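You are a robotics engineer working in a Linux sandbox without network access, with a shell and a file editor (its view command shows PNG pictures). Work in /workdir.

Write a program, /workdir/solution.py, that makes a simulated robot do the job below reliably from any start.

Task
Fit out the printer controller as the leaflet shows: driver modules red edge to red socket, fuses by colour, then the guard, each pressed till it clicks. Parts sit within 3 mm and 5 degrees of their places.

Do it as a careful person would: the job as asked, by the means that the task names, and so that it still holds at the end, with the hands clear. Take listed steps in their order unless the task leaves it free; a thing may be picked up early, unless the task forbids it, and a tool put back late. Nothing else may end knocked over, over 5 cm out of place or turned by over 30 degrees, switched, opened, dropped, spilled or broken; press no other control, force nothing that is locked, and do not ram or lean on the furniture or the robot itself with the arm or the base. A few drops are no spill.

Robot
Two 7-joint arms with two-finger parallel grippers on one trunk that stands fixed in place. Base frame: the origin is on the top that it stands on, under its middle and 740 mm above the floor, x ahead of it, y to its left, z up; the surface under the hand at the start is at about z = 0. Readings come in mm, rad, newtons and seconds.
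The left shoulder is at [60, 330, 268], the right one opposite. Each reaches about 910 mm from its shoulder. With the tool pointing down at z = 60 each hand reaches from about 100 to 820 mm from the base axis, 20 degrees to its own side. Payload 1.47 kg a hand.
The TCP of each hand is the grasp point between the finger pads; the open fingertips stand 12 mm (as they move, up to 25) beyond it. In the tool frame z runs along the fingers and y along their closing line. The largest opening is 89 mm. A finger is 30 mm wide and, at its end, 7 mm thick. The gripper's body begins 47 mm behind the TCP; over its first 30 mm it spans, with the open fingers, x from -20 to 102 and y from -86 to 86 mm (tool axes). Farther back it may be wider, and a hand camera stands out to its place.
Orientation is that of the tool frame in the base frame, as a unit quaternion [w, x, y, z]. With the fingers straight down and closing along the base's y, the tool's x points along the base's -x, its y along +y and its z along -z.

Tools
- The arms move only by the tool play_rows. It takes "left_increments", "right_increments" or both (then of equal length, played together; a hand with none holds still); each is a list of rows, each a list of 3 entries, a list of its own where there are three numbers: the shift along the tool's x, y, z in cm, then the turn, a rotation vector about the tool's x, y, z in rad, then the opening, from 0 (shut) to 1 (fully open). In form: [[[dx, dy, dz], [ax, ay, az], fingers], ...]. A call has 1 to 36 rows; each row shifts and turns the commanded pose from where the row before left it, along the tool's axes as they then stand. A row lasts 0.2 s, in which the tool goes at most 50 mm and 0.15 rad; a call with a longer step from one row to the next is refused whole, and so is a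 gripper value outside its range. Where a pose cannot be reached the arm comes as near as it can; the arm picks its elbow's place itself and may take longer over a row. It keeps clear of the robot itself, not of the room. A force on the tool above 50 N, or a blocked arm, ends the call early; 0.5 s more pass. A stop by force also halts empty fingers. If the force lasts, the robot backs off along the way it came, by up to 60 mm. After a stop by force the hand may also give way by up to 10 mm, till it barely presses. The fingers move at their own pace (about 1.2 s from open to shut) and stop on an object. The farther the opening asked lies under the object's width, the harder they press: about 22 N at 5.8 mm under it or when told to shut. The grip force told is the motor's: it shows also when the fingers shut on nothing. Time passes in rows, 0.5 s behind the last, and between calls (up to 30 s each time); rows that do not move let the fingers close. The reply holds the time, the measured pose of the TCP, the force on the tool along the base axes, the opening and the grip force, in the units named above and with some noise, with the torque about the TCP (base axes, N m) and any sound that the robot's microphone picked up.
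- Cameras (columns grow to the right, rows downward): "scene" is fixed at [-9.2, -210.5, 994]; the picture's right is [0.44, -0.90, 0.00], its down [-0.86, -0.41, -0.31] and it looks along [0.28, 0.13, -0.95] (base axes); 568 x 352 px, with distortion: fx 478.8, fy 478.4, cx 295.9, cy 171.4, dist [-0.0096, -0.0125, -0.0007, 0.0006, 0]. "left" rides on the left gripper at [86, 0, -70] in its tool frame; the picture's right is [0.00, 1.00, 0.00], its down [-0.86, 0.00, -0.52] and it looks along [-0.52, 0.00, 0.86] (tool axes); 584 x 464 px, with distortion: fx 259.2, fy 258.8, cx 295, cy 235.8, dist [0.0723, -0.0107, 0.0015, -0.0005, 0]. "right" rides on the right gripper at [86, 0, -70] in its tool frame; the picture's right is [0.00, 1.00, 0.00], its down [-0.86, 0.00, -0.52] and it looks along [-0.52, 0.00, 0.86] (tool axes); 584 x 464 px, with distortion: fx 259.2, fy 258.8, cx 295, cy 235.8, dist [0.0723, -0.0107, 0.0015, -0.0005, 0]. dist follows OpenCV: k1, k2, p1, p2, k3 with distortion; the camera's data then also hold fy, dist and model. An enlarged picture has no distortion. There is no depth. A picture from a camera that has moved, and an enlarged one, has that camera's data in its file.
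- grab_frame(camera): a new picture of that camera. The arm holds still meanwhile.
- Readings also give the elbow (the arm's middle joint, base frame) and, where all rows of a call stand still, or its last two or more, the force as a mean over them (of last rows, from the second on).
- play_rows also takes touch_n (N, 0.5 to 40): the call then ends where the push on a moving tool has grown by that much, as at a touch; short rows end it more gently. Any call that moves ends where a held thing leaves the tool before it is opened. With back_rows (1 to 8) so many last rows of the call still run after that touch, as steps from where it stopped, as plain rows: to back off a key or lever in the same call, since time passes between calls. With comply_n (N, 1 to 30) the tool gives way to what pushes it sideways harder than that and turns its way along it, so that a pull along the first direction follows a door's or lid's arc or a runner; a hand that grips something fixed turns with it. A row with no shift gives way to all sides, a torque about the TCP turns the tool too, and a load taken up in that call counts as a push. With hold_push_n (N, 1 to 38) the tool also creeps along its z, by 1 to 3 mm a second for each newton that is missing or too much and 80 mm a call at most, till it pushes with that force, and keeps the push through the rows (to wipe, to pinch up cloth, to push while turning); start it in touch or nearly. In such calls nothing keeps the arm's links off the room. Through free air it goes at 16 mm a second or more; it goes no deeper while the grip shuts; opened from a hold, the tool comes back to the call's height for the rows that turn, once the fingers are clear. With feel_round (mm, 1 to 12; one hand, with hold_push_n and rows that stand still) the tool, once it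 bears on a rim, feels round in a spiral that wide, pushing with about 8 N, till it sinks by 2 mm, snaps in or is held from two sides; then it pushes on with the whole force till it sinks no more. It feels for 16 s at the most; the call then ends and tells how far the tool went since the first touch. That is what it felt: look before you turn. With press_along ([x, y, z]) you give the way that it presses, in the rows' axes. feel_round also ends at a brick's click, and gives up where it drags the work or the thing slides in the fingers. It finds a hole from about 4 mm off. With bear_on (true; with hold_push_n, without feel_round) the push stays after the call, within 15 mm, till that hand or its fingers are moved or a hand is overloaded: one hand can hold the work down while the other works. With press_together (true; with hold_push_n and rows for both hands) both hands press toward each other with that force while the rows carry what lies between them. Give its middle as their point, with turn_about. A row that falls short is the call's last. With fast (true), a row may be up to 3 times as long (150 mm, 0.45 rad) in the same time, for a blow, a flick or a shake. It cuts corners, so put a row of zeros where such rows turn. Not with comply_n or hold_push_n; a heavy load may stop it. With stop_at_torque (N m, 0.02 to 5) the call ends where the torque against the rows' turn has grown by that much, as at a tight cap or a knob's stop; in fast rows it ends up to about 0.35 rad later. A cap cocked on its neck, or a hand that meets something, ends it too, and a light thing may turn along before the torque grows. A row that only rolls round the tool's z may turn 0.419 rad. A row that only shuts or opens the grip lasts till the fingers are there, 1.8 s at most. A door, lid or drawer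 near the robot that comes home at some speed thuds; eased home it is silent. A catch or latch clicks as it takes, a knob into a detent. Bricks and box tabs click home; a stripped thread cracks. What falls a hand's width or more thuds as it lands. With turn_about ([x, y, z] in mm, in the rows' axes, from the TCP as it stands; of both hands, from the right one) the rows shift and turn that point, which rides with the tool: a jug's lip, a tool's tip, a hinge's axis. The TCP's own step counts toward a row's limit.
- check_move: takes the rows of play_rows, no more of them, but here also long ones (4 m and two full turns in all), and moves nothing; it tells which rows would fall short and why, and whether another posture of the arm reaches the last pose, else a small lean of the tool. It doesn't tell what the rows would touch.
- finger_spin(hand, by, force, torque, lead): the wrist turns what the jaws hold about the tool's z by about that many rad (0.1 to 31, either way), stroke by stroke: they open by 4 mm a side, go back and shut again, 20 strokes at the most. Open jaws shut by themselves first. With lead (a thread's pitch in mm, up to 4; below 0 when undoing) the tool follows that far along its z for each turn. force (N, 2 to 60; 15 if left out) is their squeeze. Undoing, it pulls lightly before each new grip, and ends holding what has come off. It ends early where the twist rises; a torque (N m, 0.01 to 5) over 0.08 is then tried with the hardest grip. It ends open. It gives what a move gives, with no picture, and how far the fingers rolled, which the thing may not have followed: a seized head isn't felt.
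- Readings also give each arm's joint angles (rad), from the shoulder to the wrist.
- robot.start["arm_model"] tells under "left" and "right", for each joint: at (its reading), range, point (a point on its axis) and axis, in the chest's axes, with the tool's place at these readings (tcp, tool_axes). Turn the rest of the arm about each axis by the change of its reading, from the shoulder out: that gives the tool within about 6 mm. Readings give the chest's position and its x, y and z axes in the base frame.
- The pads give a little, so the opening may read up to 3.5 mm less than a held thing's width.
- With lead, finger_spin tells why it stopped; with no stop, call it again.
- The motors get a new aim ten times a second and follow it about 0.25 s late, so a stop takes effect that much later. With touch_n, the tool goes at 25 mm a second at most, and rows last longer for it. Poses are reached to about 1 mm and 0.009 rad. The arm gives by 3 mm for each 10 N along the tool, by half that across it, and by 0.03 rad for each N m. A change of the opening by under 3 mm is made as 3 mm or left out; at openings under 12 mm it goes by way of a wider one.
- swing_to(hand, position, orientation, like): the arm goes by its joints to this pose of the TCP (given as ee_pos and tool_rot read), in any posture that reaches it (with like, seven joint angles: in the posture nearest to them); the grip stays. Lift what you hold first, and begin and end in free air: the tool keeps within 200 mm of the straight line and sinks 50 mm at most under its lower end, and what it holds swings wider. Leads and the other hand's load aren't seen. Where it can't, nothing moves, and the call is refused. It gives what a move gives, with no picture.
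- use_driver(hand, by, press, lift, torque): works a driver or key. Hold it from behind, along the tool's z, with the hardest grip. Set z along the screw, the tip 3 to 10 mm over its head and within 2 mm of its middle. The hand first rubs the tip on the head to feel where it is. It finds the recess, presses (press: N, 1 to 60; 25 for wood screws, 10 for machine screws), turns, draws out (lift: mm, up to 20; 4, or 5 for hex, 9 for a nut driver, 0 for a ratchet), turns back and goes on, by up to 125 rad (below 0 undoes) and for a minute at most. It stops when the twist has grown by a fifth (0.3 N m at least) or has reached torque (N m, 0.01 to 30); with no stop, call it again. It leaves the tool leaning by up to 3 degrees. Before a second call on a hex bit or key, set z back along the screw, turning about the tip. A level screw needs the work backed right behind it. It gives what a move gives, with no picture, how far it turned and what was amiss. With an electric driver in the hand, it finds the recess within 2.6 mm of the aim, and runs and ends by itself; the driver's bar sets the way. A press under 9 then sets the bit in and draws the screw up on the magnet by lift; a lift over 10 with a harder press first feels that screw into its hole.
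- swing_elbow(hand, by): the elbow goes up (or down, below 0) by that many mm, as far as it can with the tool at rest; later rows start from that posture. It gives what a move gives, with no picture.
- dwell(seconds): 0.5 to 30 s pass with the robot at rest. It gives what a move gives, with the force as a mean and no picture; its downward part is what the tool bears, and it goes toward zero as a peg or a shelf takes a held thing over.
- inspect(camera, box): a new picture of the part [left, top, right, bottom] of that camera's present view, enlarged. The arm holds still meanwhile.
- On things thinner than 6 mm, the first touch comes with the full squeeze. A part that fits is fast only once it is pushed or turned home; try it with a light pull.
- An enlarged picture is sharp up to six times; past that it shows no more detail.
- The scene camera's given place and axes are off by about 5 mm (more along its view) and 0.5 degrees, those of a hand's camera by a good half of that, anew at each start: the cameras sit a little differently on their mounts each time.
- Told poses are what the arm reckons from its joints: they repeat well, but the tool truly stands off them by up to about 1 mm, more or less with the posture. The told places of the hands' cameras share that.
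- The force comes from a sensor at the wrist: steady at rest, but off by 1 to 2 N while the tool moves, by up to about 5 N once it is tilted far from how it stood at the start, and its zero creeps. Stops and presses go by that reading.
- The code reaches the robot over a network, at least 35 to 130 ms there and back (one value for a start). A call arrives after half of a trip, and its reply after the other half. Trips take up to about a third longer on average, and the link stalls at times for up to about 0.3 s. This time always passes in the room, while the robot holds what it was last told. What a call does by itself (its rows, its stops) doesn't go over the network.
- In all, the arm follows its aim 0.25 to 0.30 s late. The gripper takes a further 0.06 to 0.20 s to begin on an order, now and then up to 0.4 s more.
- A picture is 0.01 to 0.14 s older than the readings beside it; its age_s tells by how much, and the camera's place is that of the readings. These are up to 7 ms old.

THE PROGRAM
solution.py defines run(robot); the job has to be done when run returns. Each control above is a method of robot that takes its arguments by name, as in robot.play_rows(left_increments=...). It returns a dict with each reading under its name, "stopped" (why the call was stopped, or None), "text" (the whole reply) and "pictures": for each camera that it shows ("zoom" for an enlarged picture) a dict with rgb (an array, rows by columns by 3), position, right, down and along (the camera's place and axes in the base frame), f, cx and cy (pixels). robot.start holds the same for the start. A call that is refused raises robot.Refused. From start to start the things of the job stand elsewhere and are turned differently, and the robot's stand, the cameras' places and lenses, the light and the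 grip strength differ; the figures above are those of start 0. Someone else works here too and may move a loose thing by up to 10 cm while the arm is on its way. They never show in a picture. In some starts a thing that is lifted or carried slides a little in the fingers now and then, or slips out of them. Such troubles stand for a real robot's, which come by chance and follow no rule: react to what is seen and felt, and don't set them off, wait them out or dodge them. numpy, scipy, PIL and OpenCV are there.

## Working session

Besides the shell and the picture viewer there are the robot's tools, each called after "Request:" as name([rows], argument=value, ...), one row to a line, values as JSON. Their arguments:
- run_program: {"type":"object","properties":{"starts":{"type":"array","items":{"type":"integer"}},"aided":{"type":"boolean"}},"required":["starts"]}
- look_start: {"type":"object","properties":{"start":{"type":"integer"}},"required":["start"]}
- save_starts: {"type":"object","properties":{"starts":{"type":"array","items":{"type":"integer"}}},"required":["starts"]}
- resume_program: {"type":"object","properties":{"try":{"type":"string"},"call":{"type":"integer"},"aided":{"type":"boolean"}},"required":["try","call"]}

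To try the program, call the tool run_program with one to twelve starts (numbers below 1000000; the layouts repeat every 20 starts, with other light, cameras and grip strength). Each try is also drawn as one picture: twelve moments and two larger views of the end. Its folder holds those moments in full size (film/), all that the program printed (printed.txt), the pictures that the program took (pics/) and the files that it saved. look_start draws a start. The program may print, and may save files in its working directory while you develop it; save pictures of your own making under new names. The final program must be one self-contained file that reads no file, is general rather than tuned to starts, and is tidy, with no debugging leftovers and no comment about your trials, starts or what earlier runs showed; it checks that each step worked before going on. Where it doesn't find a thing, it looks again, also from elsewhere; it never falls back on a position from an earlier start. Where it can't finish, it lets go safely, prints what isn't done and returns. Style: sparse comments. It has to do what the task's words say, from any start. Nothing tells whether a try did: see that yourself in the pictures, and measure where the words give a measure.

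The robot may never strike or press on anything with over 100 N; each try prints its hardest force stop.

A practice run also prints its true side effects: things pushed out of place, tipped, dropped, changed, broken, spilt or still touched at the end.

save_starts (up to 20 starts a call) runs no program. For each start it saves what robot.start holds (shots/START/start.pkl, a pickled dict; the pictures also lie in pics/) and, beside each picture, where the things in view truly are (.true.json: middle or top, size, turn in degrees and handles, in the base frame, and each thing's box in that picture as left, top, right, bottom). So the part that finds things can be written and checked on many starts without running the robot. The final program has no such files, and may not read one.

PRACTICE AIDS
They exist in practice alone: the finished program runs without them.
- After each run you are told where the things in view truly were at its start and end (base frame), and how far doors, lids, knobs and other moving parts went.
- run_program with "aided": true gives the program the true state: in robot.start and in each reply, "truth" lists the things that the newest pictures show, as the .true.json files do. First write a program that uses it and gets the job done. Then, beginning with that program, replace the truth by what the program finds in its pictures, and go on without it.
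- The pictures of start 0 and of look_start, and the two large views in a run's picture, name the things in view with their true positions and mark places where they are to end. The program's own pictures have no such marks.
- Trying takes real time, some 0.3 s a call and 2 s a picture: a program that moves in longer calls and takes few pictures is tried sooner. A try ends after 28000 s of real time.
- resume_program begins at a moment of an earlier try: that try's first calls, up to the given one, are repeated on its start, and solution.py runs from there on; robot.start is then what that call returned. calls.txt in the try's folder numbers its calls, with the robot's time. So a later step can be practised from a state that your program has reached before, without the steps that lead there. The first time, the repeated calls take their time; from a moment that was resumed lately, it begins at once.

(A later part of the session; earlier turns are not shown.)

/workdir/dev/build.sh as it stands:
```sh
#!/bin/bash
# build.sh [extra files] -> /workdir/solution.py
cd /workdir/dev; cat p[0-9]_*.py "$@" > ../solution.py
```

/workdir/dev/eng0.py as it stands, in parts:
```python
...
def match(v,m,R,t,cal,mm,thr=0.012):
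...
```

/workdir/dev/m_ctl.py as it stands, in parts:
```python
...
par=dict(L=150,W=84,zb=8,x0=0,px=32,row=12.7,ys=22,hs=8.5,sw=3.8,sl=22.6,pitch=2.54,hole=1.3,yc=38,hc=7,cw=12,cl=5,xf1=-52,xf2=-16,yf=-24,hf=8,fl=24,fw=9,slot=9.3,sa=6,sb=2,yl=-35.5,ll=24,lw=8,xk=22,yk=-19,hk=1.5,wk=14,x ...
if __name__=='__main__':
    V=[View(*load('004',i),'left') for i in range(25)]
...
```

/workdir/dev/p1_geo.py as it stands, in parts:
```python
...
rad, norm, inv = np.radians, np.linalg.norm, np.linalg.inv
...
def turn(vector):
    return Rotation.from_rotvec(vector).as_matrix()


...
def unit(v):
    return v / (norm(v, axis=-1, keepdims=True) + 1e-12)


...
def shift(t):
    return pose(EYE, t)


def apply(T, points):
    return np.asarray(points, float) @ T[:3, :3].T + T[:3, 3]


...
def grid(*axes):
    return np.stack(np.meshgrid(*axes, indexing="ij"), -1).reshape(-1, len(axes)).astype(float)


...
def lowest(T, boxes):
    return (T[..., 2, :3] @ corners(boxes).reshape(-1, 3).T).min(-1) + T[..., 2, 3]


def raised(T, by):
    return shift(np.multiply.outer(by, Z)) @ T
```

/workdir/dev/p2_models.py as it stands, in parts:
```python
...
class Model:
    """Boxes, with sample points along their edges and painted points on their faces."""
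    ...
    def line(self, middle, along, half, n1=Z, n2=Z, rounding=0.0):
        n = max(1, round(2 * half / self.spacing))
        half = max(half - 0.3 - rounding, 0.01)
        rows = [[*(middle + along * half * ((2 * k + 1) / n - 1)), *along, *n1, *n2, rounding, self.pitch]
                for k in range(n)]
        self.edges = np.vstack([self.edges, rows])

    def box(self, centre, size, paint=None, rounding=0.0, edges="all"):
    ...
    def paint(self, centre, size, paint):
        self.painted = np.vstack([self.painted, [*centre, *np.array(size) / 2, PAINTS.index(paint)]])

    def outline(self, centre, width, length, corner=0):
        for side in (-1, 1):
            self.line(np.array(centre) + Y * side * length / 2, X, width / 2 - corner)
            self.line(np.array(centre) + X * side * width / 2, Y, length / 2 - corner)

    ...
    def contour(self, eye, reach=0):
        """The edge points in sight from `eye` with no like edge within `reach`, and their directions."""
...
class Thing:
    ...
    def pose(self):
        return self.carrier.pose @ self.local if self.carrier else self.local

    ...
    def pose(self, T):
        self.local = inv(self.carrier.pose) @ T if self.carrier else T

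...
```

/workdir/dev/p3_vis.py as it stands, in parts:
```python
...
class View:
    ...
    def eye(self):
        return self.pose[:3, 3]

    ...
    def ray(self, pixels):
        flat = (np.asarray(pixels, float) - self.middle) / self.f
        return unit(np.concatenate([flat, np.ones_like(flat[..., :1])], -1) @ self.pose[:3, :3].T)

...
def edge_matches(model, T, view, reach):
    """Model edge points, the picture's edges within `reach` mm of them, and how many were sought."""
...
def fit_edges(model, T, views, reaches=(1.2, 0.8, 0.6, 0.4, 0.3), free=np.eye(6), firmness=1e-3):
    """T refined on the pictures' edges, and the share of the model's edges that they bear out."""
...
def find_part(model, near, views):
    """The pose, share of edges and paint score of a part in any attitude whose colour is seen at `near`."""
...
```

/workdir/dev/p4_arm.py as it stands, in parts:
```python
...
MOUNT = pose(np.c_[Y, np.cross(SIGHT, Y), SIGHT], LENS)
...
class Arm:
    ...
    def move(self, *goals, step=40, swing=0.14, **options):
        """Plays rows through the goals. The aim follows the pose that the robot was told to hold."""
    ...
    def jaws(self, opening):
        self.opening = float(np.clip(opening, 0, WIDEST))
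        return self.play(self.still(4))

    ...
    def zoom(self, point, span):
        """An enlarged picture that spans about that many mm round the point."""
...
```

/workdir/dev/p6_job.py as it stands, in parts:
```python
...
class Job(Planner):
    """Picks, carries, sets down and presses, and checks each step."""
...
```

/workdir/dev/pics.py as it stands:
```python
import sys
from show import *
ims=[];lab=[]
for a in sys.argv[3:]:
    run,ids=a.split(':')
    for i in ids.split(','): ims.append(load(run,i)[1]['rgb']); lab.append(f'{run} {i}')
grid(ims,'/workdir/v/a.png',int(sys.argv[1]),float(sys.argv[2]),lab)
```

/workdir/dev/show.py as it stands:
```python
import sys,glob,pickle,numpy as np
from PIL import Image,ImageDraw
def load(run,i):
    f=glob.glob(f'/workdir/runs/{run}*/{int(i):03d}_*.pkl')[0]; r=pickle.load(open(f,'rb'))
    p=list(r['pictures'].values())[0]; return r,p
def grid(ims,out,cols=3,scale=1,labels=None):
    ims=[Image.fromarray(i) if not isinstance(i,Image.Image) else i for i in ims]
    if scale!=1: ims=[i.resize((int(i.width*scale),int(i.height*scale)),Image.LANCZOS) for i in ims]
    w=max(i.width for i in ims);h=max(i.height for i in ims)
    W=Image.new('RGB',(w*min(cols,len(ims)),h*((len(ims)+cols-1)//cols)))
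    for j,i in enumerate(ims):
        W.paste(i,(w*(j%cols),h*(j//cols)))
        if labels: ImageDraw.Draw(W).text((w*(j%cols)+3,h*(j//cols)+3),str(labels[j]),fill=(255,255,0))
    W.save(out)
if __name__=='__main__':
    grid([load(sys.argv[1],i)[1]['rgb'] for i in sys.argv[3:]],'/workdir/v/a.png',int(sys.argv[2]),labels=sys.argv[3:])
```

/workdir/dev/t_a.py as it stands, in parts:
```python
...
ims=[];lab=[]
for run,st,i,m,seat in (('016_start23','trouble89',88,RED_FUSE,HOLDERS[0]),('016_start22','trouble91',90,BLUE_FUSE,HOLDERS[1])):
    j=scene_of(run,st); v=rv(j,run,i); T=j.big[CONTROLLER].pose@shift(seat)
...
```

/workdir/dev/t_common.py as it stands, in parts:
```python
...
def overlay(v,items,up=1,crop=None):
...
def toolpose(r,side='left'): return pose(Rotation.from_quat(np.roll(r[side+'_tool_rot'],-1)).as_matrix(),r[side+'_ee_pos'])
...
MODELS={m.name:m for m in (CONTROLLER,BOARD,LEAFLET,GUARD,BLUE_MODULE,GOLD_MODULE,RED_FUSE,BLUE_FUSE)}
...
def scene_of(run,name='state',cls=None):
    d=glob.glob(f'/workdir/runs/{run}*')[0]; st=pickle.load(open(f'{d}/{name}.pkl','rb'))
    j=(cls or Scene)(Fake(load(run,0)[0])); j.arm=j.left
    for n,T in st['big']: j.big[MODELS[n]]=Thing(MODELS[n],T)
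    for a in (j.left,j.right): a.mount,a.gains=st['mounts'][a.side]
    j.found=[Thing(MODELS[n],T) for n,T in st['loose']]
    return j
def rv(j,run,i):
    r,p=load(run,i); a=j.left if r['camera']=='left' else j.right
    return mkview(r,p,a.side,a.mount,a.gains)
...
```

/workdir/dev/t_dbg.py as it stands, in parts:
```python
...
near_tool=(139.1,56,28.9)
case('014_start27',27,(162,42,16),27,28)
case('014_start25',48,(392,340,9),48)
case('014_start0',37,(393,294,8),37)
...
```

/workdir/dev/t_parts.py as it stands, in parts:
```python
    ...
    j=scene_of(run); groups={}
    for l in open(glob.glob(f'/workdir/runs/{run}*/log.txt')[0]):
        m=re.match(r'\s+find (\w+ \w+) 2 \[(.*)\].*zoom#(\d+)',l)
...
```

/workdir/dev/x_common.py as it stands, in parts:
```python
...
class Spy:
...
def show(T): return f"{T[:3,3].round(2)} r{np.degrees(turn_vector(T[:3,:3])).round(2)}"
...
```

View /workdir/v/a.png

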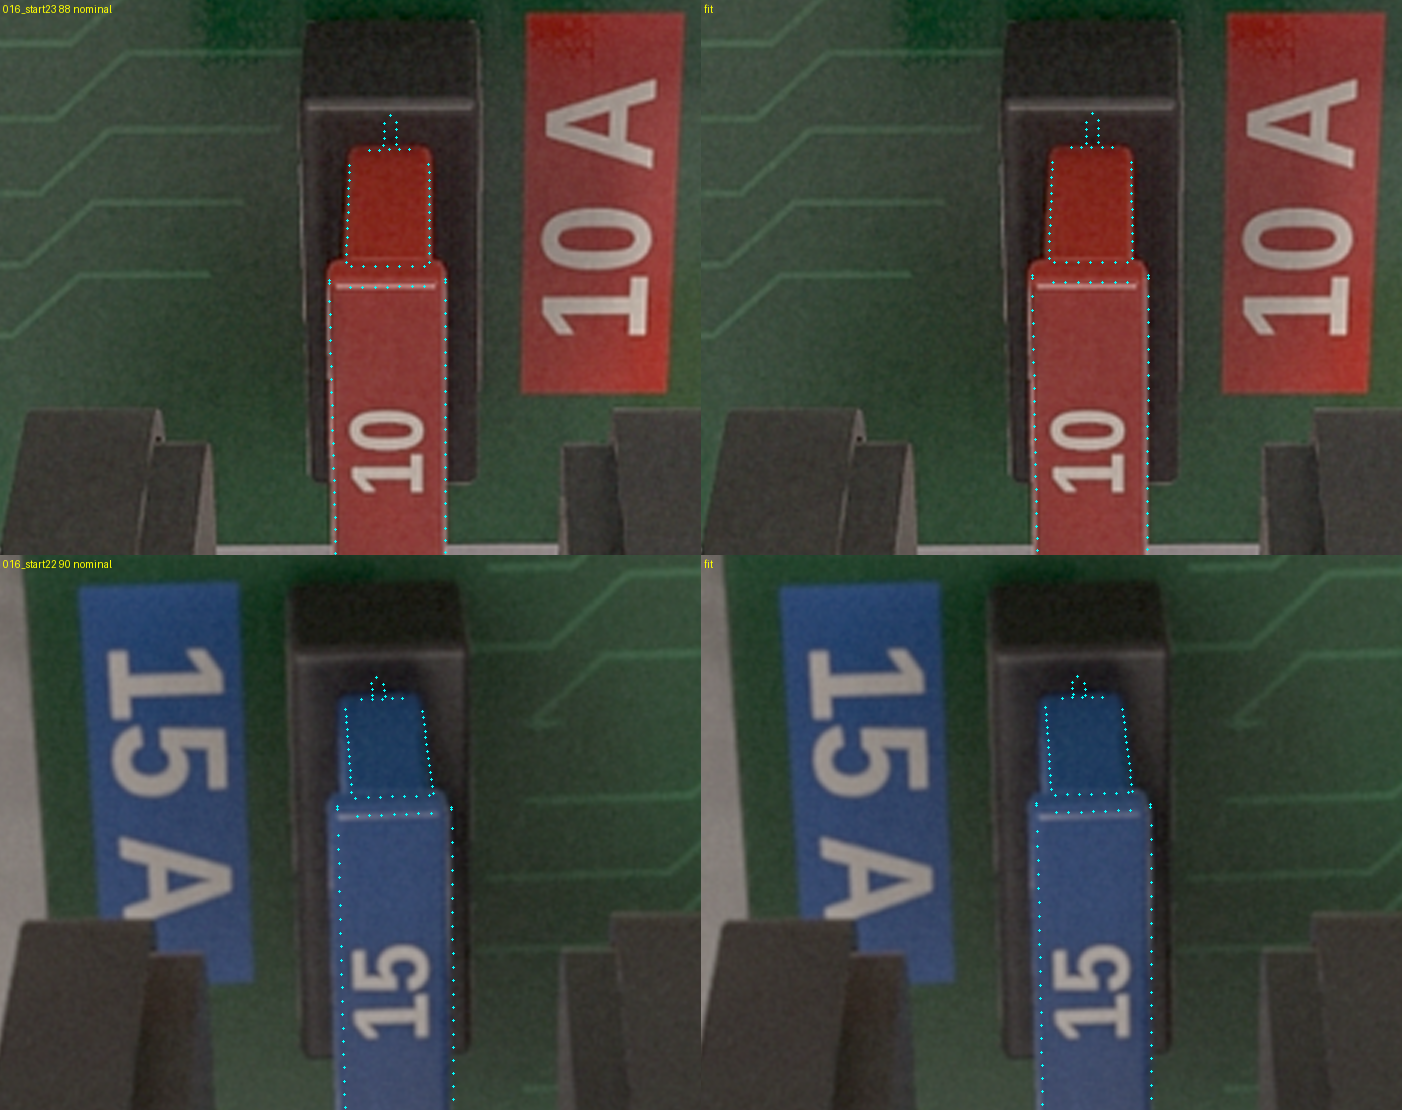

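```bash
cd /workdir; grep -E 'find|locate|TROUBLE|< plan|track' runs/016_start24/log.txt | awk 'NR<32'; echo; for s in 22 23 24; do grep -E 'guard|< plan' runs/016_start$s/log.txt | grep -E 'guard|NONE' | tail -n 14 | cut -c1-170; echo; done; grep -c 'check:' runs/016_start22/log.txt;  tail -n 12 runs/016_start22/log.txt | cut -c1-200
```

```text
   locate controller 0.68 [ 261. -155.   40.] zoom#1
   locate leaflet 0.76 [ 397. -263.    0.] zoom#1
   locate board 0.60 [285.  36.   9.] zoom#1
   locate controller 0.80 [ 258. -156.   40.] zoom#6
   locate leaflet 0.79 [ 395. -259.    0.] zoom#6
   locate board 0.93 [283.  38.   9.] zoom#6
   find blue module 2 [221. -13.  22.] 0.87 194 tilt 97 zoom#8
   find gold module 2 [237. -13.  22.] 0.28 -116 tilt 119 zoom#8
   find red fuse 2 [231. -19.  10.] 0.19 -47 tilt 113 zoom#8
   find blue fuse 2 [221. -13.  22.] 0.29 102 tilt 124 zoom#8
   find blue module 2 [323.  73.  22.] 0.90 131 tilt 97 zoom#16
   find gold module 2 [339.  73.  20.] 0.00 -46 tilt 103 zoom#16
   find red fuse 2 [333.  65.  12.] 0.00 -14 tilt 110 zoom#16
   find blue fuse 2 [323.  73.  22.] 0.32 81 tilt 113 zoom#16
   find blue module 2 [278.  34.  21.] 0.91 150 tilt 97 zoom#18
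   find gold module 2 [284.  20.  17.] 0.00 -23 tilt 84 zoom#18
   find red fuse 2 [280.  24.   9.] 0.32 -57 tilt 105 zoom#18
   find blue fuse 2 [278.  34.  21.] 0.32 52 tilt 127 zoom#18
   find gold module 2 [227.  87.  17.] 0.92 140 tilt 97 zoom#20
   find red fuse 2 [229.  75.   9.] 0.00 0 tilt 61 zoom#20
!!! TROUBLE in survey: no red fuse is to be seen z#28
   locate controller 0.80 [ 258. -156.   40.] zoom#30
   locate leaflet 0.76 [ 395. -260.    0.] zoom#30
   locate board 0.91 [283.  37.   9.] zoom#30
   find blue module 2 [221. -13.  20.] 0.91 203 tilt 97 zoom#32
   find gold module 2 [237. -11.  22.] 0.29 -120 tilt 112 zoom#32
   find red fuse 2 [231. -19.  10.] 0.36 -45 tilt 109 zoom#32
   find blue fuse 2 [221. -13.  20.] 0.33 106 tilt 123 zoom#32
   find blue module 2 [323.  73.  22.] 0.89 148 tilt 98 zoom#40
   find gold module 2 [339.  73.  20.] 0.00 -68 tilt 115 zoom#40
   find red fuse 2 [333.  65.  10.] 0.00 -14 tilt 108 zoom#40

   find orange guard 3 [ 249. -370.   18.] 0.60 741 tilt 178 zoom#139
   find orange guard 4 [ 249. -370.   18.] 0.69 753 tilt 178 zoom#140
< plan 0s NONE
< plan 0s NONE
!!! TROUBLE in take: the orange guard cannot be gripped where it lies z#140
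   find orange guard 2 [ 247. -371.   12.] 0.73 762 tilt 178 zoom#144
< plan 0s NONE
< plan 0s NONE
!!! TROUBLE in take: the orange guard cannot be gripped where it lies z#144
   find orange guard 2 [ 245. -368.   12.] 0.31 810 tilt 170 zoom#148
   find orange guard 3 [ 249. -368.   18.] 0.80 730 tilt 179 zoom#149
< plan 0s NONE
< plan 0s NONE
!!! TROUBLE in take: the orange guard cannot be gripped where it lies z#149

< plan 0s NONE
< plan 0s NONE
!!! TROUBLE in take: the orange guard cannot be gripped where it lies z#149
   find orange guard 2 [ 280. -460.   13.] 0.63 751 tilt 161 zoom#153
   find orange guard 3 [ 286. -460.   25.] 0.78 740 tilt 177 zoom#154
< plan 0s NONE
< plan 0s NONE
!!! TROUBLE in take: the orange guard cannot be gripped where it lies z#154
   find orange guard 2 [ 280. -460.   15.] 0.65 818 tilt 176 zoom#158
   find orange guard 3 [ 284. -458.   25.] 0.53 710 tilt 136 zoom#159
   find orange guard 4 [ 284. -456.   25.] 0.72 765 tilt 179 zoom#160
< plan 0s NONE
< plan 0s NONE
!!! TROUBLE in take: the orange guard cannot be gripped where it lies z#160

   find orange guard 7 [ 243. -448.   27.] 0.44 556 tilt 0 zoom#171
< plan 3s orange guard at [ 248. -455.   22.] tilt 0 -> seat axis 1 w 13.0 open 22.0 lean 0 twist -35 hold at [ 0.   0.  17.9] phi 0
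   track orange guard 0.63 d=[ 0.13 -0.26  0.34] 0.3deg zoom#172
   track orange guard 0.40 d=[-0.06 -0.01 -0.09] 0.1deg zoom#175
!!! TROUBLE in check_held: the orange guard does not lie in the fingers as it should z#175
   track orange guard 0.42 d=[-0.05  0.45 -0.63] 0.3deg zoom#180
!!! TROUBLE in check_held: the orange guard does not lie in the fingers as it should z#180
   find orange guard 2 [ 300. -330.   19.] 0.54 711 tilt 179 zoom#182
   find orange guard 3 [ 300. -330.   19.] 0.54 726 tilt 180 zoom#183
   find orange guard 4 [ 286. -330.   23.] 0.46 569 tilt 1 zoom#184
   find orange guard 5 [ 286. -330.   23.] 0.41 529 tilt 174 zoom#185
< plan 0s NONE
< plan 0s NONE
!!! TROUBLE in take: the orange guard cannot be gripped where it lies z#185

0
   find orange guard 3 [ 249. -368.   18.] 0.80 730 tilt 179 zoom#149
< survey 25s 
< recover 30s 
> take z#150
> plan z#150
< plan 0s NONE
> plan z#150
< plan 0s NONE
!!! TROUBLE in take: the orange guard cannot be gripped where it lies z#149
[506] r 4  t=936.8 p=[236.2, -390.0, 123.9] w=88.9 F=[0.3, -0.2, -0.4] el=454 q=[-0.2, -1.1, -0.2, 3.1, -0.2, 1.1, 1.9]  
[507] r 7  t=938.9 p=[236.3, -389.9, 149.3] w=88.9 F=[0.4, -0.2, -0.5] el=445 q=[-0.2, -1.1, -0.2, 3.0, -0.1, 1.2, 1.9]  
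[508] r 6  t=940.7 p=[236.1, -389.9, 179.3] w=88.9 F=[0.6, -0.5, -0.3] el=440 q=[-0.2, -1.1, -0.1, 3.0, -0.1, 1.3, 1.9]  
```

```bash
cd /workdir; python3 dev/pics.py 3 0.8 016_start24:0,1,13,14,15,16
```

```text
(no output)
```

View /workdir/v/a.png

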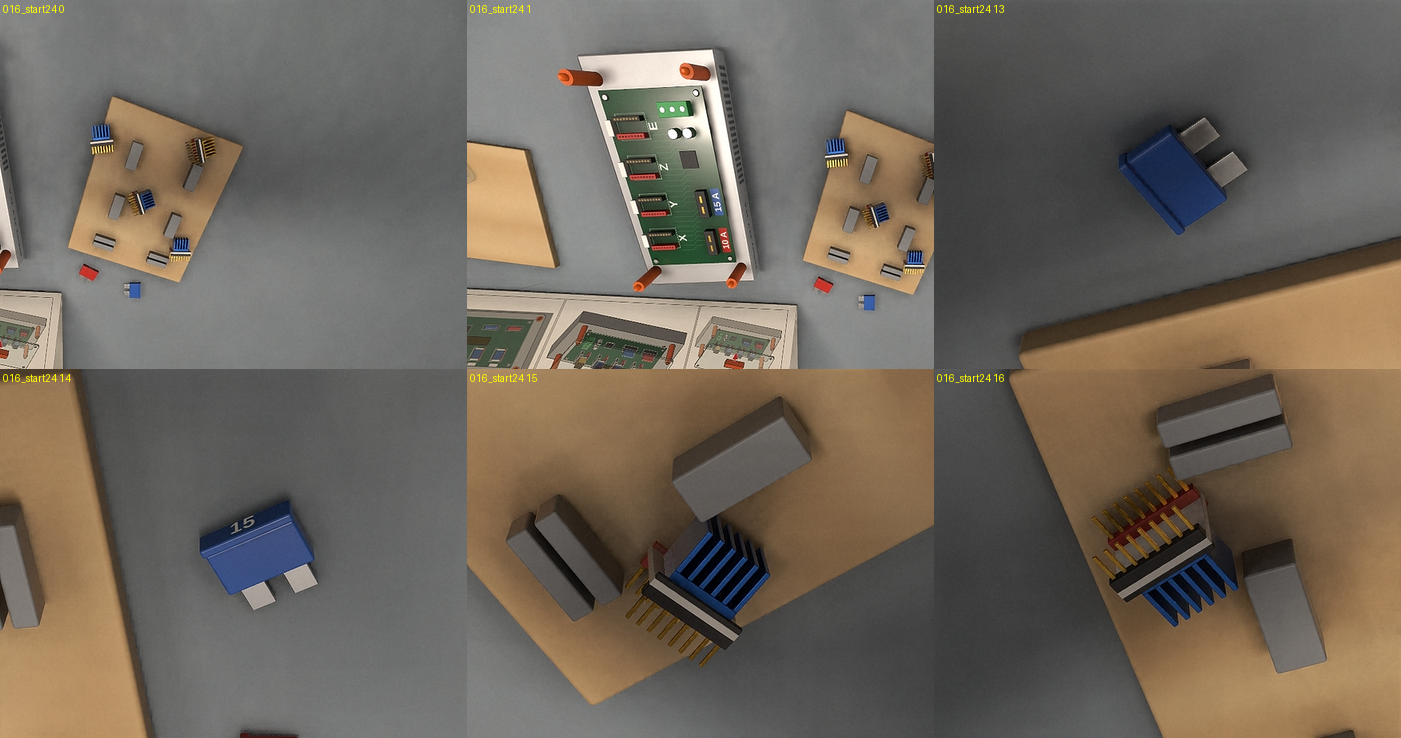

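```bash
cd /workdir; python3 dev/pics.py 3 0.8 016_start0:104,105,106,107,108,109,125,126,127
```

```text
(no output)
```

View /workdir/v/a.png

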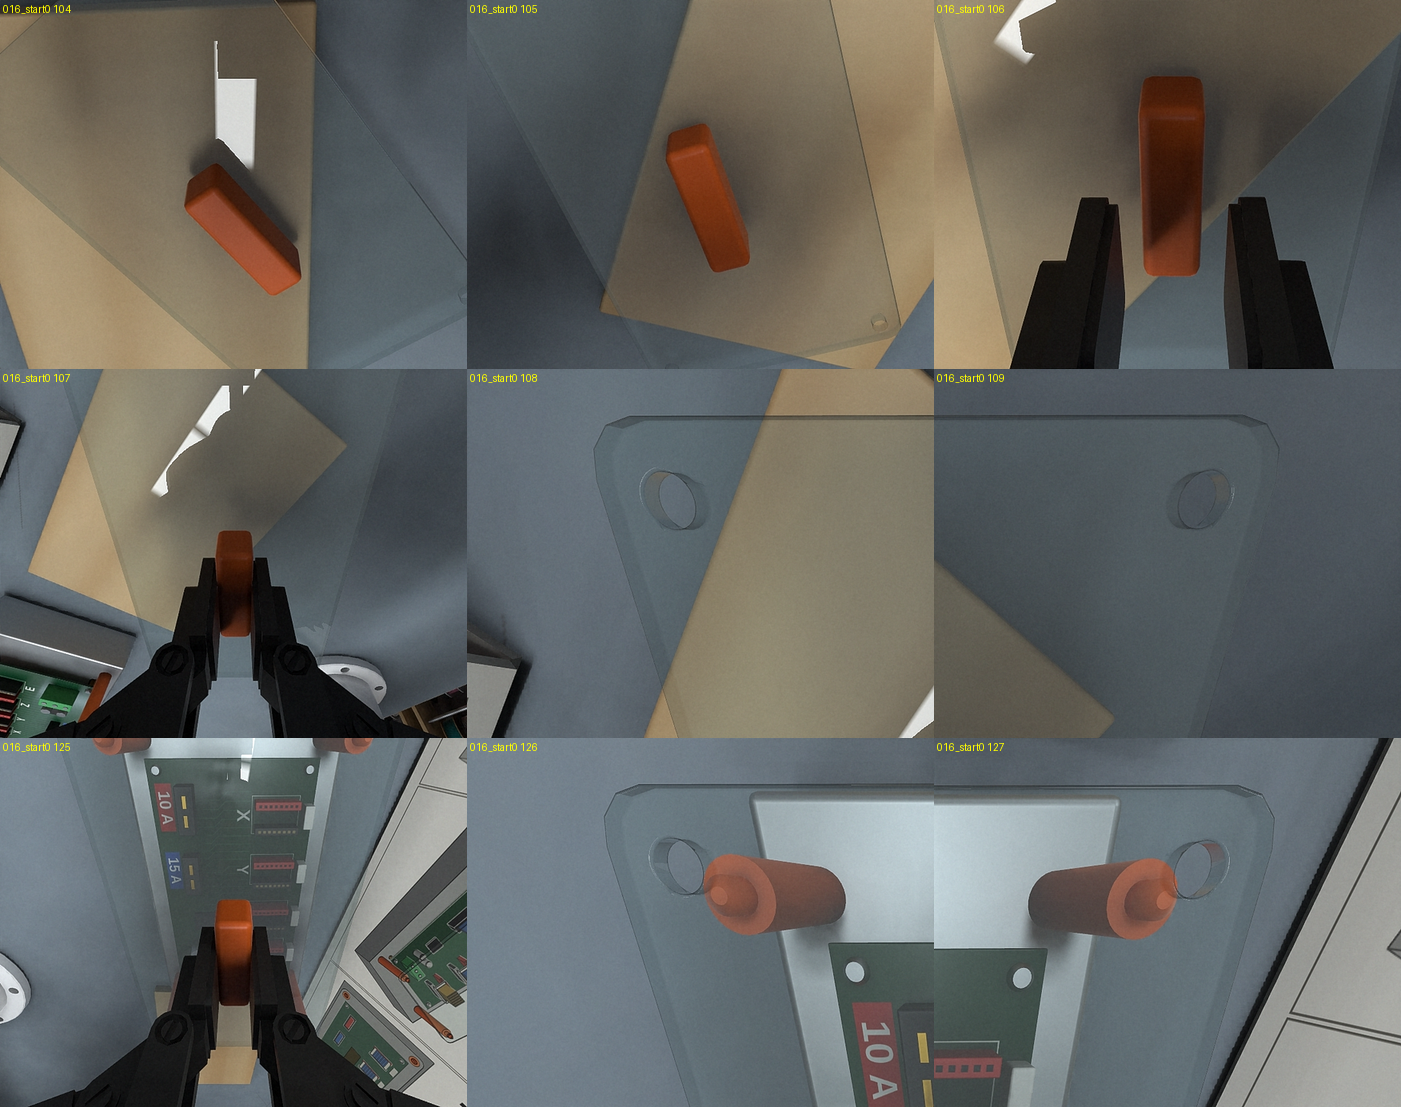

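```bash
cd /workdir/dev; cat > t_fitdims.py <<'E'
from t_common import *
from scipy.spatial import cKDTree
import re
def fitdims(build,p,groups,names,rounds=(0.6,0.5,0.4,0.3,0.3),prior=.5):
    p=np.array(p,float); p0=p.copy(); Ts=[g[1] for g in groups]
    for reach in rounds:
        m=build(p); ms=[build(p+1e-3*e) for e in np.eye(len(p))]
        H=np.eye(len(p))*prior; b=prior*(p0-p); shares=[]
        for k,(views,_) in enumerate(groups):
            Ts[k],sh=fit_edges(m,Ts[k],views,(reach,reach)); T=Ts[k]; shares.append(sh)
            A=[];B=[];r=[]
            for v in views:
                pts,at,nr,_=edge_matches(m,T,v,reach)
                if len(pts)<3: continue
                w=apply(T,pts); ac=unit(np.cross(v.ray(at),v.ray(at+nr[:,::-1]*(1,-1))))
                D=[]
                for q in ms:
                    c=q.contour(apply(inv(T),v.eye),reach)[0]; d,i=cKDTree(c).query(pts)
                    D.append((((c[i]-pts)*(d<.005)[:,None])@T[:3,:3].T*ac).sum(1)/1e-3)
                A.append(np.c_[ac,np.cross(w-apply(T,m.centre),ac)]); B.append(np.array(D).T); r.append(((v.eye-w)*ac).sum(1))
            A,B,r=map(np.concatenate,(A,B,r)); W=1/(1+(3*r/reach)**2)**2
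            S=np.linalg.solve((A.T*W)@A+1e-3*np.eye(6),(A.T*W)); B2=B-A@(S@B); r2=r-A@(S@r)
            H+=(B2.T*W)@B2; b+=(B2.T*W)@r2
        p=p+np.linalg.solve(H,b); print(reach,'share',np.mean(shares).round(3),dict(zip(names,p.round(2).tolist())))
    return p,Ts
def groups_of(runs,kind):
    out=[]
    for run in runs:
        j=scene_of(run); seen=set()
        for l in open(glob.glob(f'/workdir/runs/{run}*/log.txt')[0]):
            m=re.match(r'\s+find (\w+ \w+) (\d) \[(.*)\] (\S+) .*zoom#(\d+)',l)
            if m and kind in m[1] and float(m[4])>.6:
                k,n=int(m[5]),int(m[2]); views=[rv(j,run,i) for i in range(k-n+1,k+1)]
                T,sh,_=find_part(MODELS[m[1]],np.array(m[3].split(),float),views)
                if sh>.6: out.append((views,T))
    return out
if __name__=='__main__':
    def fuse(p):
        m=Model('red fuse',.8,(0,0,6.3)); L,W,cl,cw,ch,H,bx,bw,bh,r=p
        m.box((0,0,(H-ch)/2),(L,W,H-ch),'red',r); m.box((0,0,H-ch/2),(cl,cw,ch),'red',r)
        for s in (-1,1): m.box((bx*s,0,-bh/2),(bw,.65,bh),'grey',.1)
        return m
    g=groups_of(['013_start0','013_start21','014_start22','014_start23','014_start25','014_start27','016_start22','016_start23'],'fuse'); print(len(g))
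    p,Ts=fitdims(fuse,[18.7,3.9,19.3,5.35,1.9,12.5,4.65,5.2,6.5,.4],g,'L W cl cw ch H bx bw bh r'.split())
    print([round(float(lowest(T,fuse(p).boxes)),1) for T in Ts])
E
time python3 t_fitdims.py
```

```text
35
0.6 share 0.749 {'L': 18.63, 'W': 3.87, 'cl': 19.2, 'cw': 5.38, 'ch': 1.94, 'H': 12.49, 'bx': 4.62, 'bw': 5.15, 'bh': 6.46, 'r': 0.42}
0.5 share 0.779 {'L': 18.61, 'W': 3.88, 'cl': 19.16, 'cw': 5.4, 'ch': 1.96, 'H': 12.49, 'bx': 4.61, 'bw': 5.12, 'bh': 6.44, 'r': 0.45}
0.4 share 0.78 {'L': 18.61, 'W': 3.91, 'cl': 19.15, 'cw': 5.43, 'ch': 1.98, 'H': 12.5, 'bx': 4.6, 'bw': 5.1, 'bh': 6.43, 'r': 0.49}
0.3 share 0.776 {'L': 18.61, 'W': 3.93, 'cl': 19.16, 'cw': 5.46, 'ch': 2.0, 'H': 12.51, 'bx': 4.6, 'bw': 5.09, 'bh': 6.42, 'r': 0.53}
0.3 share 0.774 {'L': 18.61, 'W': 3.95, 'cl': 19.16, 'cw': 5.48, 'ch': 2.02, 'H': 12.52, 'bx': 4.59, 'bw': 5.07, 'bh': 6.42, 'r': 0.55}
[9.2, 11.2, 1.2, 1.1, 1.3, 9.5, 11.1, 10.8, 11.9, 0.7, 0.5, 10.0, 1.0, 11.5, 1.2, 11.7, 1.4, 11.6, 1.1, 1.1, 11.7, 1.3, 9.5, 11.5, 9.5, 1.0, 11.1, 10.0, 11.2, 1.1, 11.3, 10.4, 1.0, 0.8, 11.3]
real	0m42.144s
user	0m55.010s
sys	0m2.115s
```

```bash
cd /workdir/dev; cat > x9.py <<'E'
def run(robot):
    r=Spy(robot); j=Job(r); a=j.left; a.opening=0; a.mount=MOUNT@pose(turn(rad([0.01,-0.21,0.14])),[-0.37,1.86,1.86])
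    def tell(s):
        print(s,a.pose[:3,3],a.width,a.force,a.reply['left_grip_force'],a.stopped)
    def look():
        a.zoom(apply(a.pose,Z*20),45); print([ (t['centre'],t['tilt']) for t in r.truth if t['name'] in('blue blade fuse','module board')])
    tell('start'); look()
    for k in range(7):
        a.move(raised(a.aim,2),step=2.1); tell(k)
        if k in(1,3,6): look()
E
./build.sh x_common.py x9.py; grep -n -E '^(249|250|251|300|301|302)\b' ../runs/016_start0/calls.txt | cut -c1-200
```

```text
249:249 472.2 s play_rows
250:250 474.0 s play_rows
251:251 475.7 s play_rows
300:300 574.4 s play_rows
301:301 576.2 s play_rows
302:302 577.8 s play_rows
```

Request:
resume_program(try="016_start0", call=250, aided=true)

```text
start 0: the program ran to its end; ended at 482 s after 11 calls; force stops 0; side effects: none; picture: runs/017_start0/film.png
truly, at the start (base frame, mm): printer controller middle [304.0, -179.0, 40.0], turned -81.0 degrees; blue driver module middle [270.0, 28.0, 16.0], turned -145.0 degrees; blue driver module middle [219.0, -19.0, 16.0], turned -37.0 degrees; blue driver module middle [305.0, -15.0, 22.0], turned -90.0 degrees; gold driver module middle [233.0, 91.0, 11.0], turned 90.0 degrees; red blade fuse middle [315.0, 7.0, 11.0], turned 146.0 degrees; blue blade fuse middle [345.0, 45.0, 20.0], turned -90.0 degrees; board guard middle [275.0, -443.0, 20.0], turned -51.0 degrees; controller leaflet middle [499.0, -207.0, 133.0], turned -92.0 degrees; module board middle [290.0, 15.0, 10.0], turned -90.0 degrees; guard board middle [310.0, -415.0, 5.0], turned -87.0 degrees
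truly, at the end (base frame, mm): printer controller middle [304.0, -179.0, 40.0], turned -81.0 degrees; blue driver module middle [271.0, 25.0, 16.0], turned -146.0 degrees; blue driver module middle [220.0, -20.0, 16.0], turned -37.0 degrees; blue driver module middle [305.0, -19.0, 22.0], turned -91.0 degrees; gold driver module middle [416.0, 407.0, 7.0], turned 49.0 degrees; red blade fuse middle [106.0, 98.0, 10.0], turned 66.0 degrees; blue blade fuse middle [346.0, 41.0, 20.0], turned -91.0 degrees; board guard middle [275.0, -443.0, 20.0], turned -51.0 degrees; module board middle [291.0, 12.0, 10.0], turned -91.0 degrees; controller leaflet middle [499.0, -207.0, 133.0], turned -92.0 degrees; guard board middle [310.0, -415.0, 5.0], turned -87.0 degrees
start [346.3  40.1  42. ] 5.3 [ 0.4 -1.3  2.8] 20.3 None
[([346.0, 41.0, 20.0], 0), ([291.0, 11.0, 10.0], 0)]
0 [346.2  40.3  42.8] 5.3 [ 0.2 -0.5 -0.1] 20.5 None
1 [346.2  40.2  44.9] 5.3 [-0.1 -0.4  0. ] 20.9 None
[([346.0, 41.0, 23.0], 0), ([291.0, 12.0, 10.0], 0)]
2 [346.2  40.2  46.7] 5.3 [ 0.  -0.4  0. ] 20.5 None
3 [346.4  40.   48.8] 5.3 [ 0.2 -0.5 -0.2] 20.8 None
[([346.0, 41.0, 27.0], 0), ([291.0, 12.0, 10.0], 0)]
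4 [346.3  40.1  50.9] 5.3 [ 0.  -0.7 -0.2] 20.3 None
5 [346.6  39.8  53.9] 0.0 [ 0.  -0.3  1.9] 15.5 None
6 [346.   40.4  55. ] 0.0 [ 0.1 -0.2  0.4] 17.6 stopped in row 3 (left hand): the held thing left the tool; the commanded pose is now the measured one
[([346.0, 41.0, 20.0], 0), ([291.0, 12.0, 10.0], 0)]
```

```bash
cd /workdir/dev; cat > x9.py <<'E'
def run(robot):
    r=Spy(robot); j=Job(r); a=j.left; a.opening=14.2; a.mount=MOUNT@pose(turn(rad([0.01,-0.21,0.14])),[-0.37,1.86,1.86])
    def tell(s):
        print(s,a.pose[:3,3],a.width,a.force,a.reply['left_grip_force'],a.stopped)
    def look():
        a.zoom(apply(a.pose,Z*20),45); print([ (t['centre'],t['tilt']) for t in r.truth if t['name'] in('blue blade fuse',)])
    a.move(raised(a.aim,45-a.aim[2,3]),step=1); a.jaws(0)
    tell('start'); look()
    for k in range(4):
        a.move(raised(a.aim,4),step=2.1); tell(k)
    look()
    a.move(raised(a.aim,50),step=10); tell('up'); look()
    for k in range(3):
        a.move(shift(Y*150)@a.aim,a.aim,step=30); tell('carry')
    look()
E
./build.sh x_common.py x9.py
```

```text
(no output)
```

Request:
resume_program(try="016_start0", call=248, aided=true)

```text
start 0: the program ran to its end; ended at 491 s after 14 calls; force stops 0; side effects: ctl fuse blue is still touched; picture: runs/018_start0/film.png
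truly, at the start (base frame, mm): printer controller middle [304.0, -179.0, 40.0], turned -81.0 degrees; blue driver module middle [270.0, 28.0, 16.0], turned -145.0 degrees; blue driver module middle [219.0, -19.0, 16.0], turned -37.0 degrees; blue driver module middle [305.0, -15.0, 22.0], turned -90.0 degrees; gold driver module middle [233.0, 91.0, 11.0], turned 90.0 degrees; red blade fuse middle [315.0, 7.0, 11.0], turned 146.0 degrees; blue blade fuse middle [345.0, 45.0, 20.0], turned -90.0 degrees; board guard middle [275.0, -443.0, 20.0], turned -51.0 degrees; controller leaflet middle [499.0, -207.0, 133.0], turned -92.0 degrees; module board middle [290.0, 15.0, 10.0], turned -90.0 degrees; guard board middle [310.0, -415.0, 5.0], turned -87.0 degrees
truly, at the end (base frame, mm): printer controller middle [304.0, -179.0, 40.0], turned -81.0 degrees; blue driver module middle [271.0, 25.0, 16.0], turned -146.0 degrees; blue driver module middle [220.0, -20.0, 16.0], turned -38.0 degrees; blue driver module middle [305.0, -19.0, 22.0], turned -91.0 degrees; gold driver module middle [416.0, 407.0, 7.0], turned 49.0 degrees; red blade fuse middle [106.0, 98.0, 10.0], turned 66.0 degrees; blue blade fuse middle [347.0, 40.0, 87.0], turned -91.0 degrees; board guard middle [275.0, -443.0, 20.0], turned -51.0 degrees; module board middle [291.0, 12.0, 10.0], turned -91.0 degrees; controller leaflet middle [499.0, -207.0, 133.0], turned -92.0 degrees; guard board middle [310.0, -415.0, 5.0], turned -87.0 degrees
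start [346.   40.3  44.1] 5.3 [ 0.4 -0.4  0.2] 20.6 None
[([346.0, 40.0, 20.0], 2)]
0 [345.8  40.7  48.6] 5.3 [ 0.1 -0.4  0.4] 20.3 None
1 [346.1  40.5  52.6] 5.3 [ 0.3 -0.7  0.1] 20.8 None
2 [345.9  40.6  56.7] 5.3 [ 0.1 -0.6  0.2] 20.5 None
3 [345.7  40.7  60.3] 5.3 [ 0.  -0.5  0.3] 20.1 None
[([346.0, 40.0, 36.0], 2)]
up [346.3  40.6 110.1] 5.3 [ 0.1 -0.3  0. ] 20.8 None
[([346.0, 41.0, 86.0], 1)]
carry [346.1  40.2 110.3] 5.3 [ 0.  -0.5  0.3] 20.5 None
carry [346.3  40.2 110.1] 5.3 [ 0.2 -0.2  0.3] 20.2 None
carry [346.7  40.3 110.9] 5.3 [ 0.1 -0.2  0.1] 20.8 None
[([347.0, 40.0, 87.0], 1)]
```

```bash
cd /workdir; python3 dev/pics.py 4 0.7 017_start0:0,1,2,3 018_start0:0,1,2 016_start23:68
```

```text
(no output)
```

View /workdir/v/a.png

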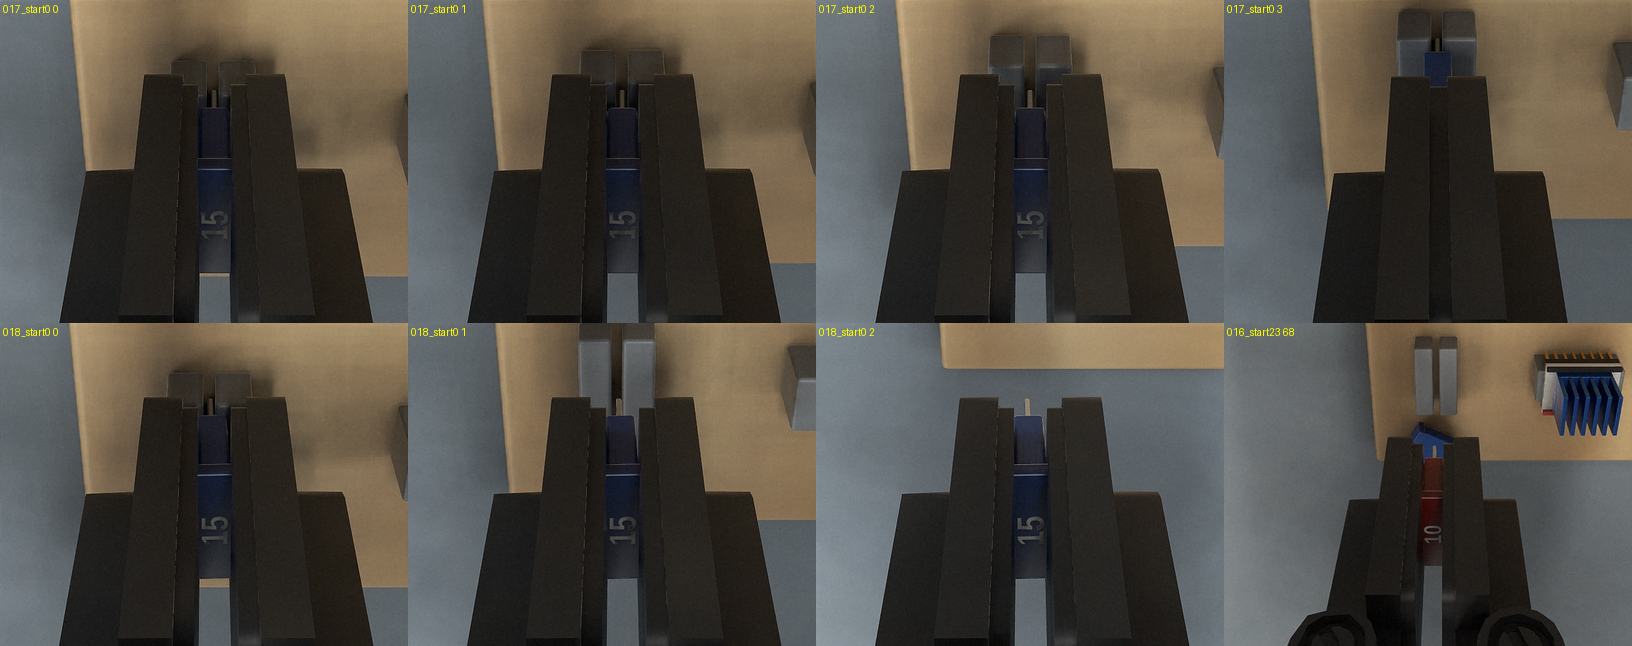

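```bash
cd /workdir/dev; cat > t_b.py <<'E'
from t_fitdims import *
def guard(p):
    L,W,H,r,PL,PW,t,hr,hx,hy=p
    m=Model('orange guard',1.5,(0,0,13))
    m.box((0,0,H/2),(L,W,H),rounding=r,edges='upper'); m.edges=m.edges[m.edges[:,2]>5]
    m.paint((0,0,13),(L,W,18),'orange')
    m.outline((0,0,t),L,W,corner=2)
    m.box((0,0,t/2),(PL,PW,t)); m.boxes=m.boxes[:1]
    m.edges=m.edges[(np.abs(m.edges[:,0])<84)|(np.abs(m.edges[:,1])<45)]
    for (x,y),a in itertools.product(grid((-hx,hx),(-hy,hy)),np.arange(16)*np.pi/8):
        m.line(np.array([x+hr*np.cos(a),y+hr*np.sin(a),t]),turn(Z*a)@Y,.1)
    return m
p=[48,14,22,2,182,104,4,3,83,44]
G=[]
j=scene_of('016_start0'); T=[T for n,T in pickle.load(open('/workdir/runs/016_start0/plan106.pkl','rb'))['loose']][0]
vs=[rv(j,'016_start0',i) for i in (102,103,104,105,106)]; G.append((vs,fit_edges(guard(p),T,vs,(3,2,1.5,1))[0]))
tool=lambda i:toolpose(load('016_start0',i)[0],'right')
P=shift([0,0,0])@tool(106); Gr=inv(pose(tool(107)[:3,:3],(271.7,-439.2,38.7)))@G[0][1]
vs=[]
for i in (107,108,109,112,113,114,119,120,121,122,123,124,125,126,127):
    v=rv(j,'016_start0',i); A=inv(tool(i)); v.pose=A@v.pose; v.screens=[(A@S,b) for S,b in v.screens]; vs.append(v)
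G.append((vs[:6],fit_edges(guard(p),Gr,vs[:6],(3,2,1.5,1))[0]))
G.append((vs[9:],fit_edges(guard(p),Gr,vs[9:],(3,2,1.5,1))[0]))
p,Ts=fitdims(guard,p,G,'L W H r PL PW t hr hx hy'.split(),(1.2,1,.8,.6,.5,.5,.4))
for T in Ts: print(show(T))
m=guard(p)
mosaic([overlay(G[g][0][i],[(m,Ts[g])]) for g,i in ((0,2),(0,3),(0,4),(1,0),(1,1),(2,5))],'/workdir/v/a.png',3,1)
E
python3 t_b.py
```

```text
1.2 share 0.574 {'L': 47.53, 'W': 13.95, 'H': 21.53, 'r': 1.86, 'PL': 181.49, 'PW': 103.94, 't': 3.65, 'hr': 3.0, 'hx': 82.89, 'hy': 43.94}
1 share 0.584 {'L': 47.2, 'W': 13.88, 'H': 21.3, 'r': 1.63, 'PL': 181.05, 'PW': 103.86, 't': 3.65, 'hr': 2.97, 'hx': 82.88, 'hy': 43.86}
0.8 share 0.607 {'L': 47.13, 'W': 13.83, 'H': 21.19, 'r': 1.47, 'PL': 180.73, 'PW': 103.77, 't': 3.75, 'hr': 2.96, 'hx': 82.94, 'hy': 43.8}
0.6 share 0.626 {'L': 47.18, 'W': 13.82, 'H': 21.18, 'r': 1.47, 'PL': 180.65, 'PW': 103.73, 't': 3.82, 'hr': 2.96, 'hx': 82.98, 'hy': 43.77}
0.5 share 0.639 {'L': 47.2, 'W': 13.81, 'H': 21.19, 'r': 1.48, 'PL': 180.73, 'PW': 103.7, 't': 3.88, 'hr': 2.96, 'hx': 83.0, 'hy': 43.75}
0.5 share 0.657 {'L': 47.08, 'W': 13.8, 'H': 21.18, 'r': 1.49, 'PL': 180.85, 'PW': 103.65, 't': 3.89, 'hr': 2.96, 'hx': 83.02, 'hy': 43.74}
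0.4 share 0.657 {'L': 47.08, 'W': 13.81, 'H': 21.19, 'r': 1.55, 'PL': 180.91, 'PW': 103.6, 't': 3.93, 'hr': 2.95, 'hx': 83.04, 'hy': 43.71}
[ 272.68 -440.11   10.02] r[  0.13   0.02 129.  ]
[ 4.26 -0.17 28.95] r[  -0.25 -179.86    0.19]
[ 4.31 -0.13 28.75] r[  -0.19 -179.9    -0.5 ]
```

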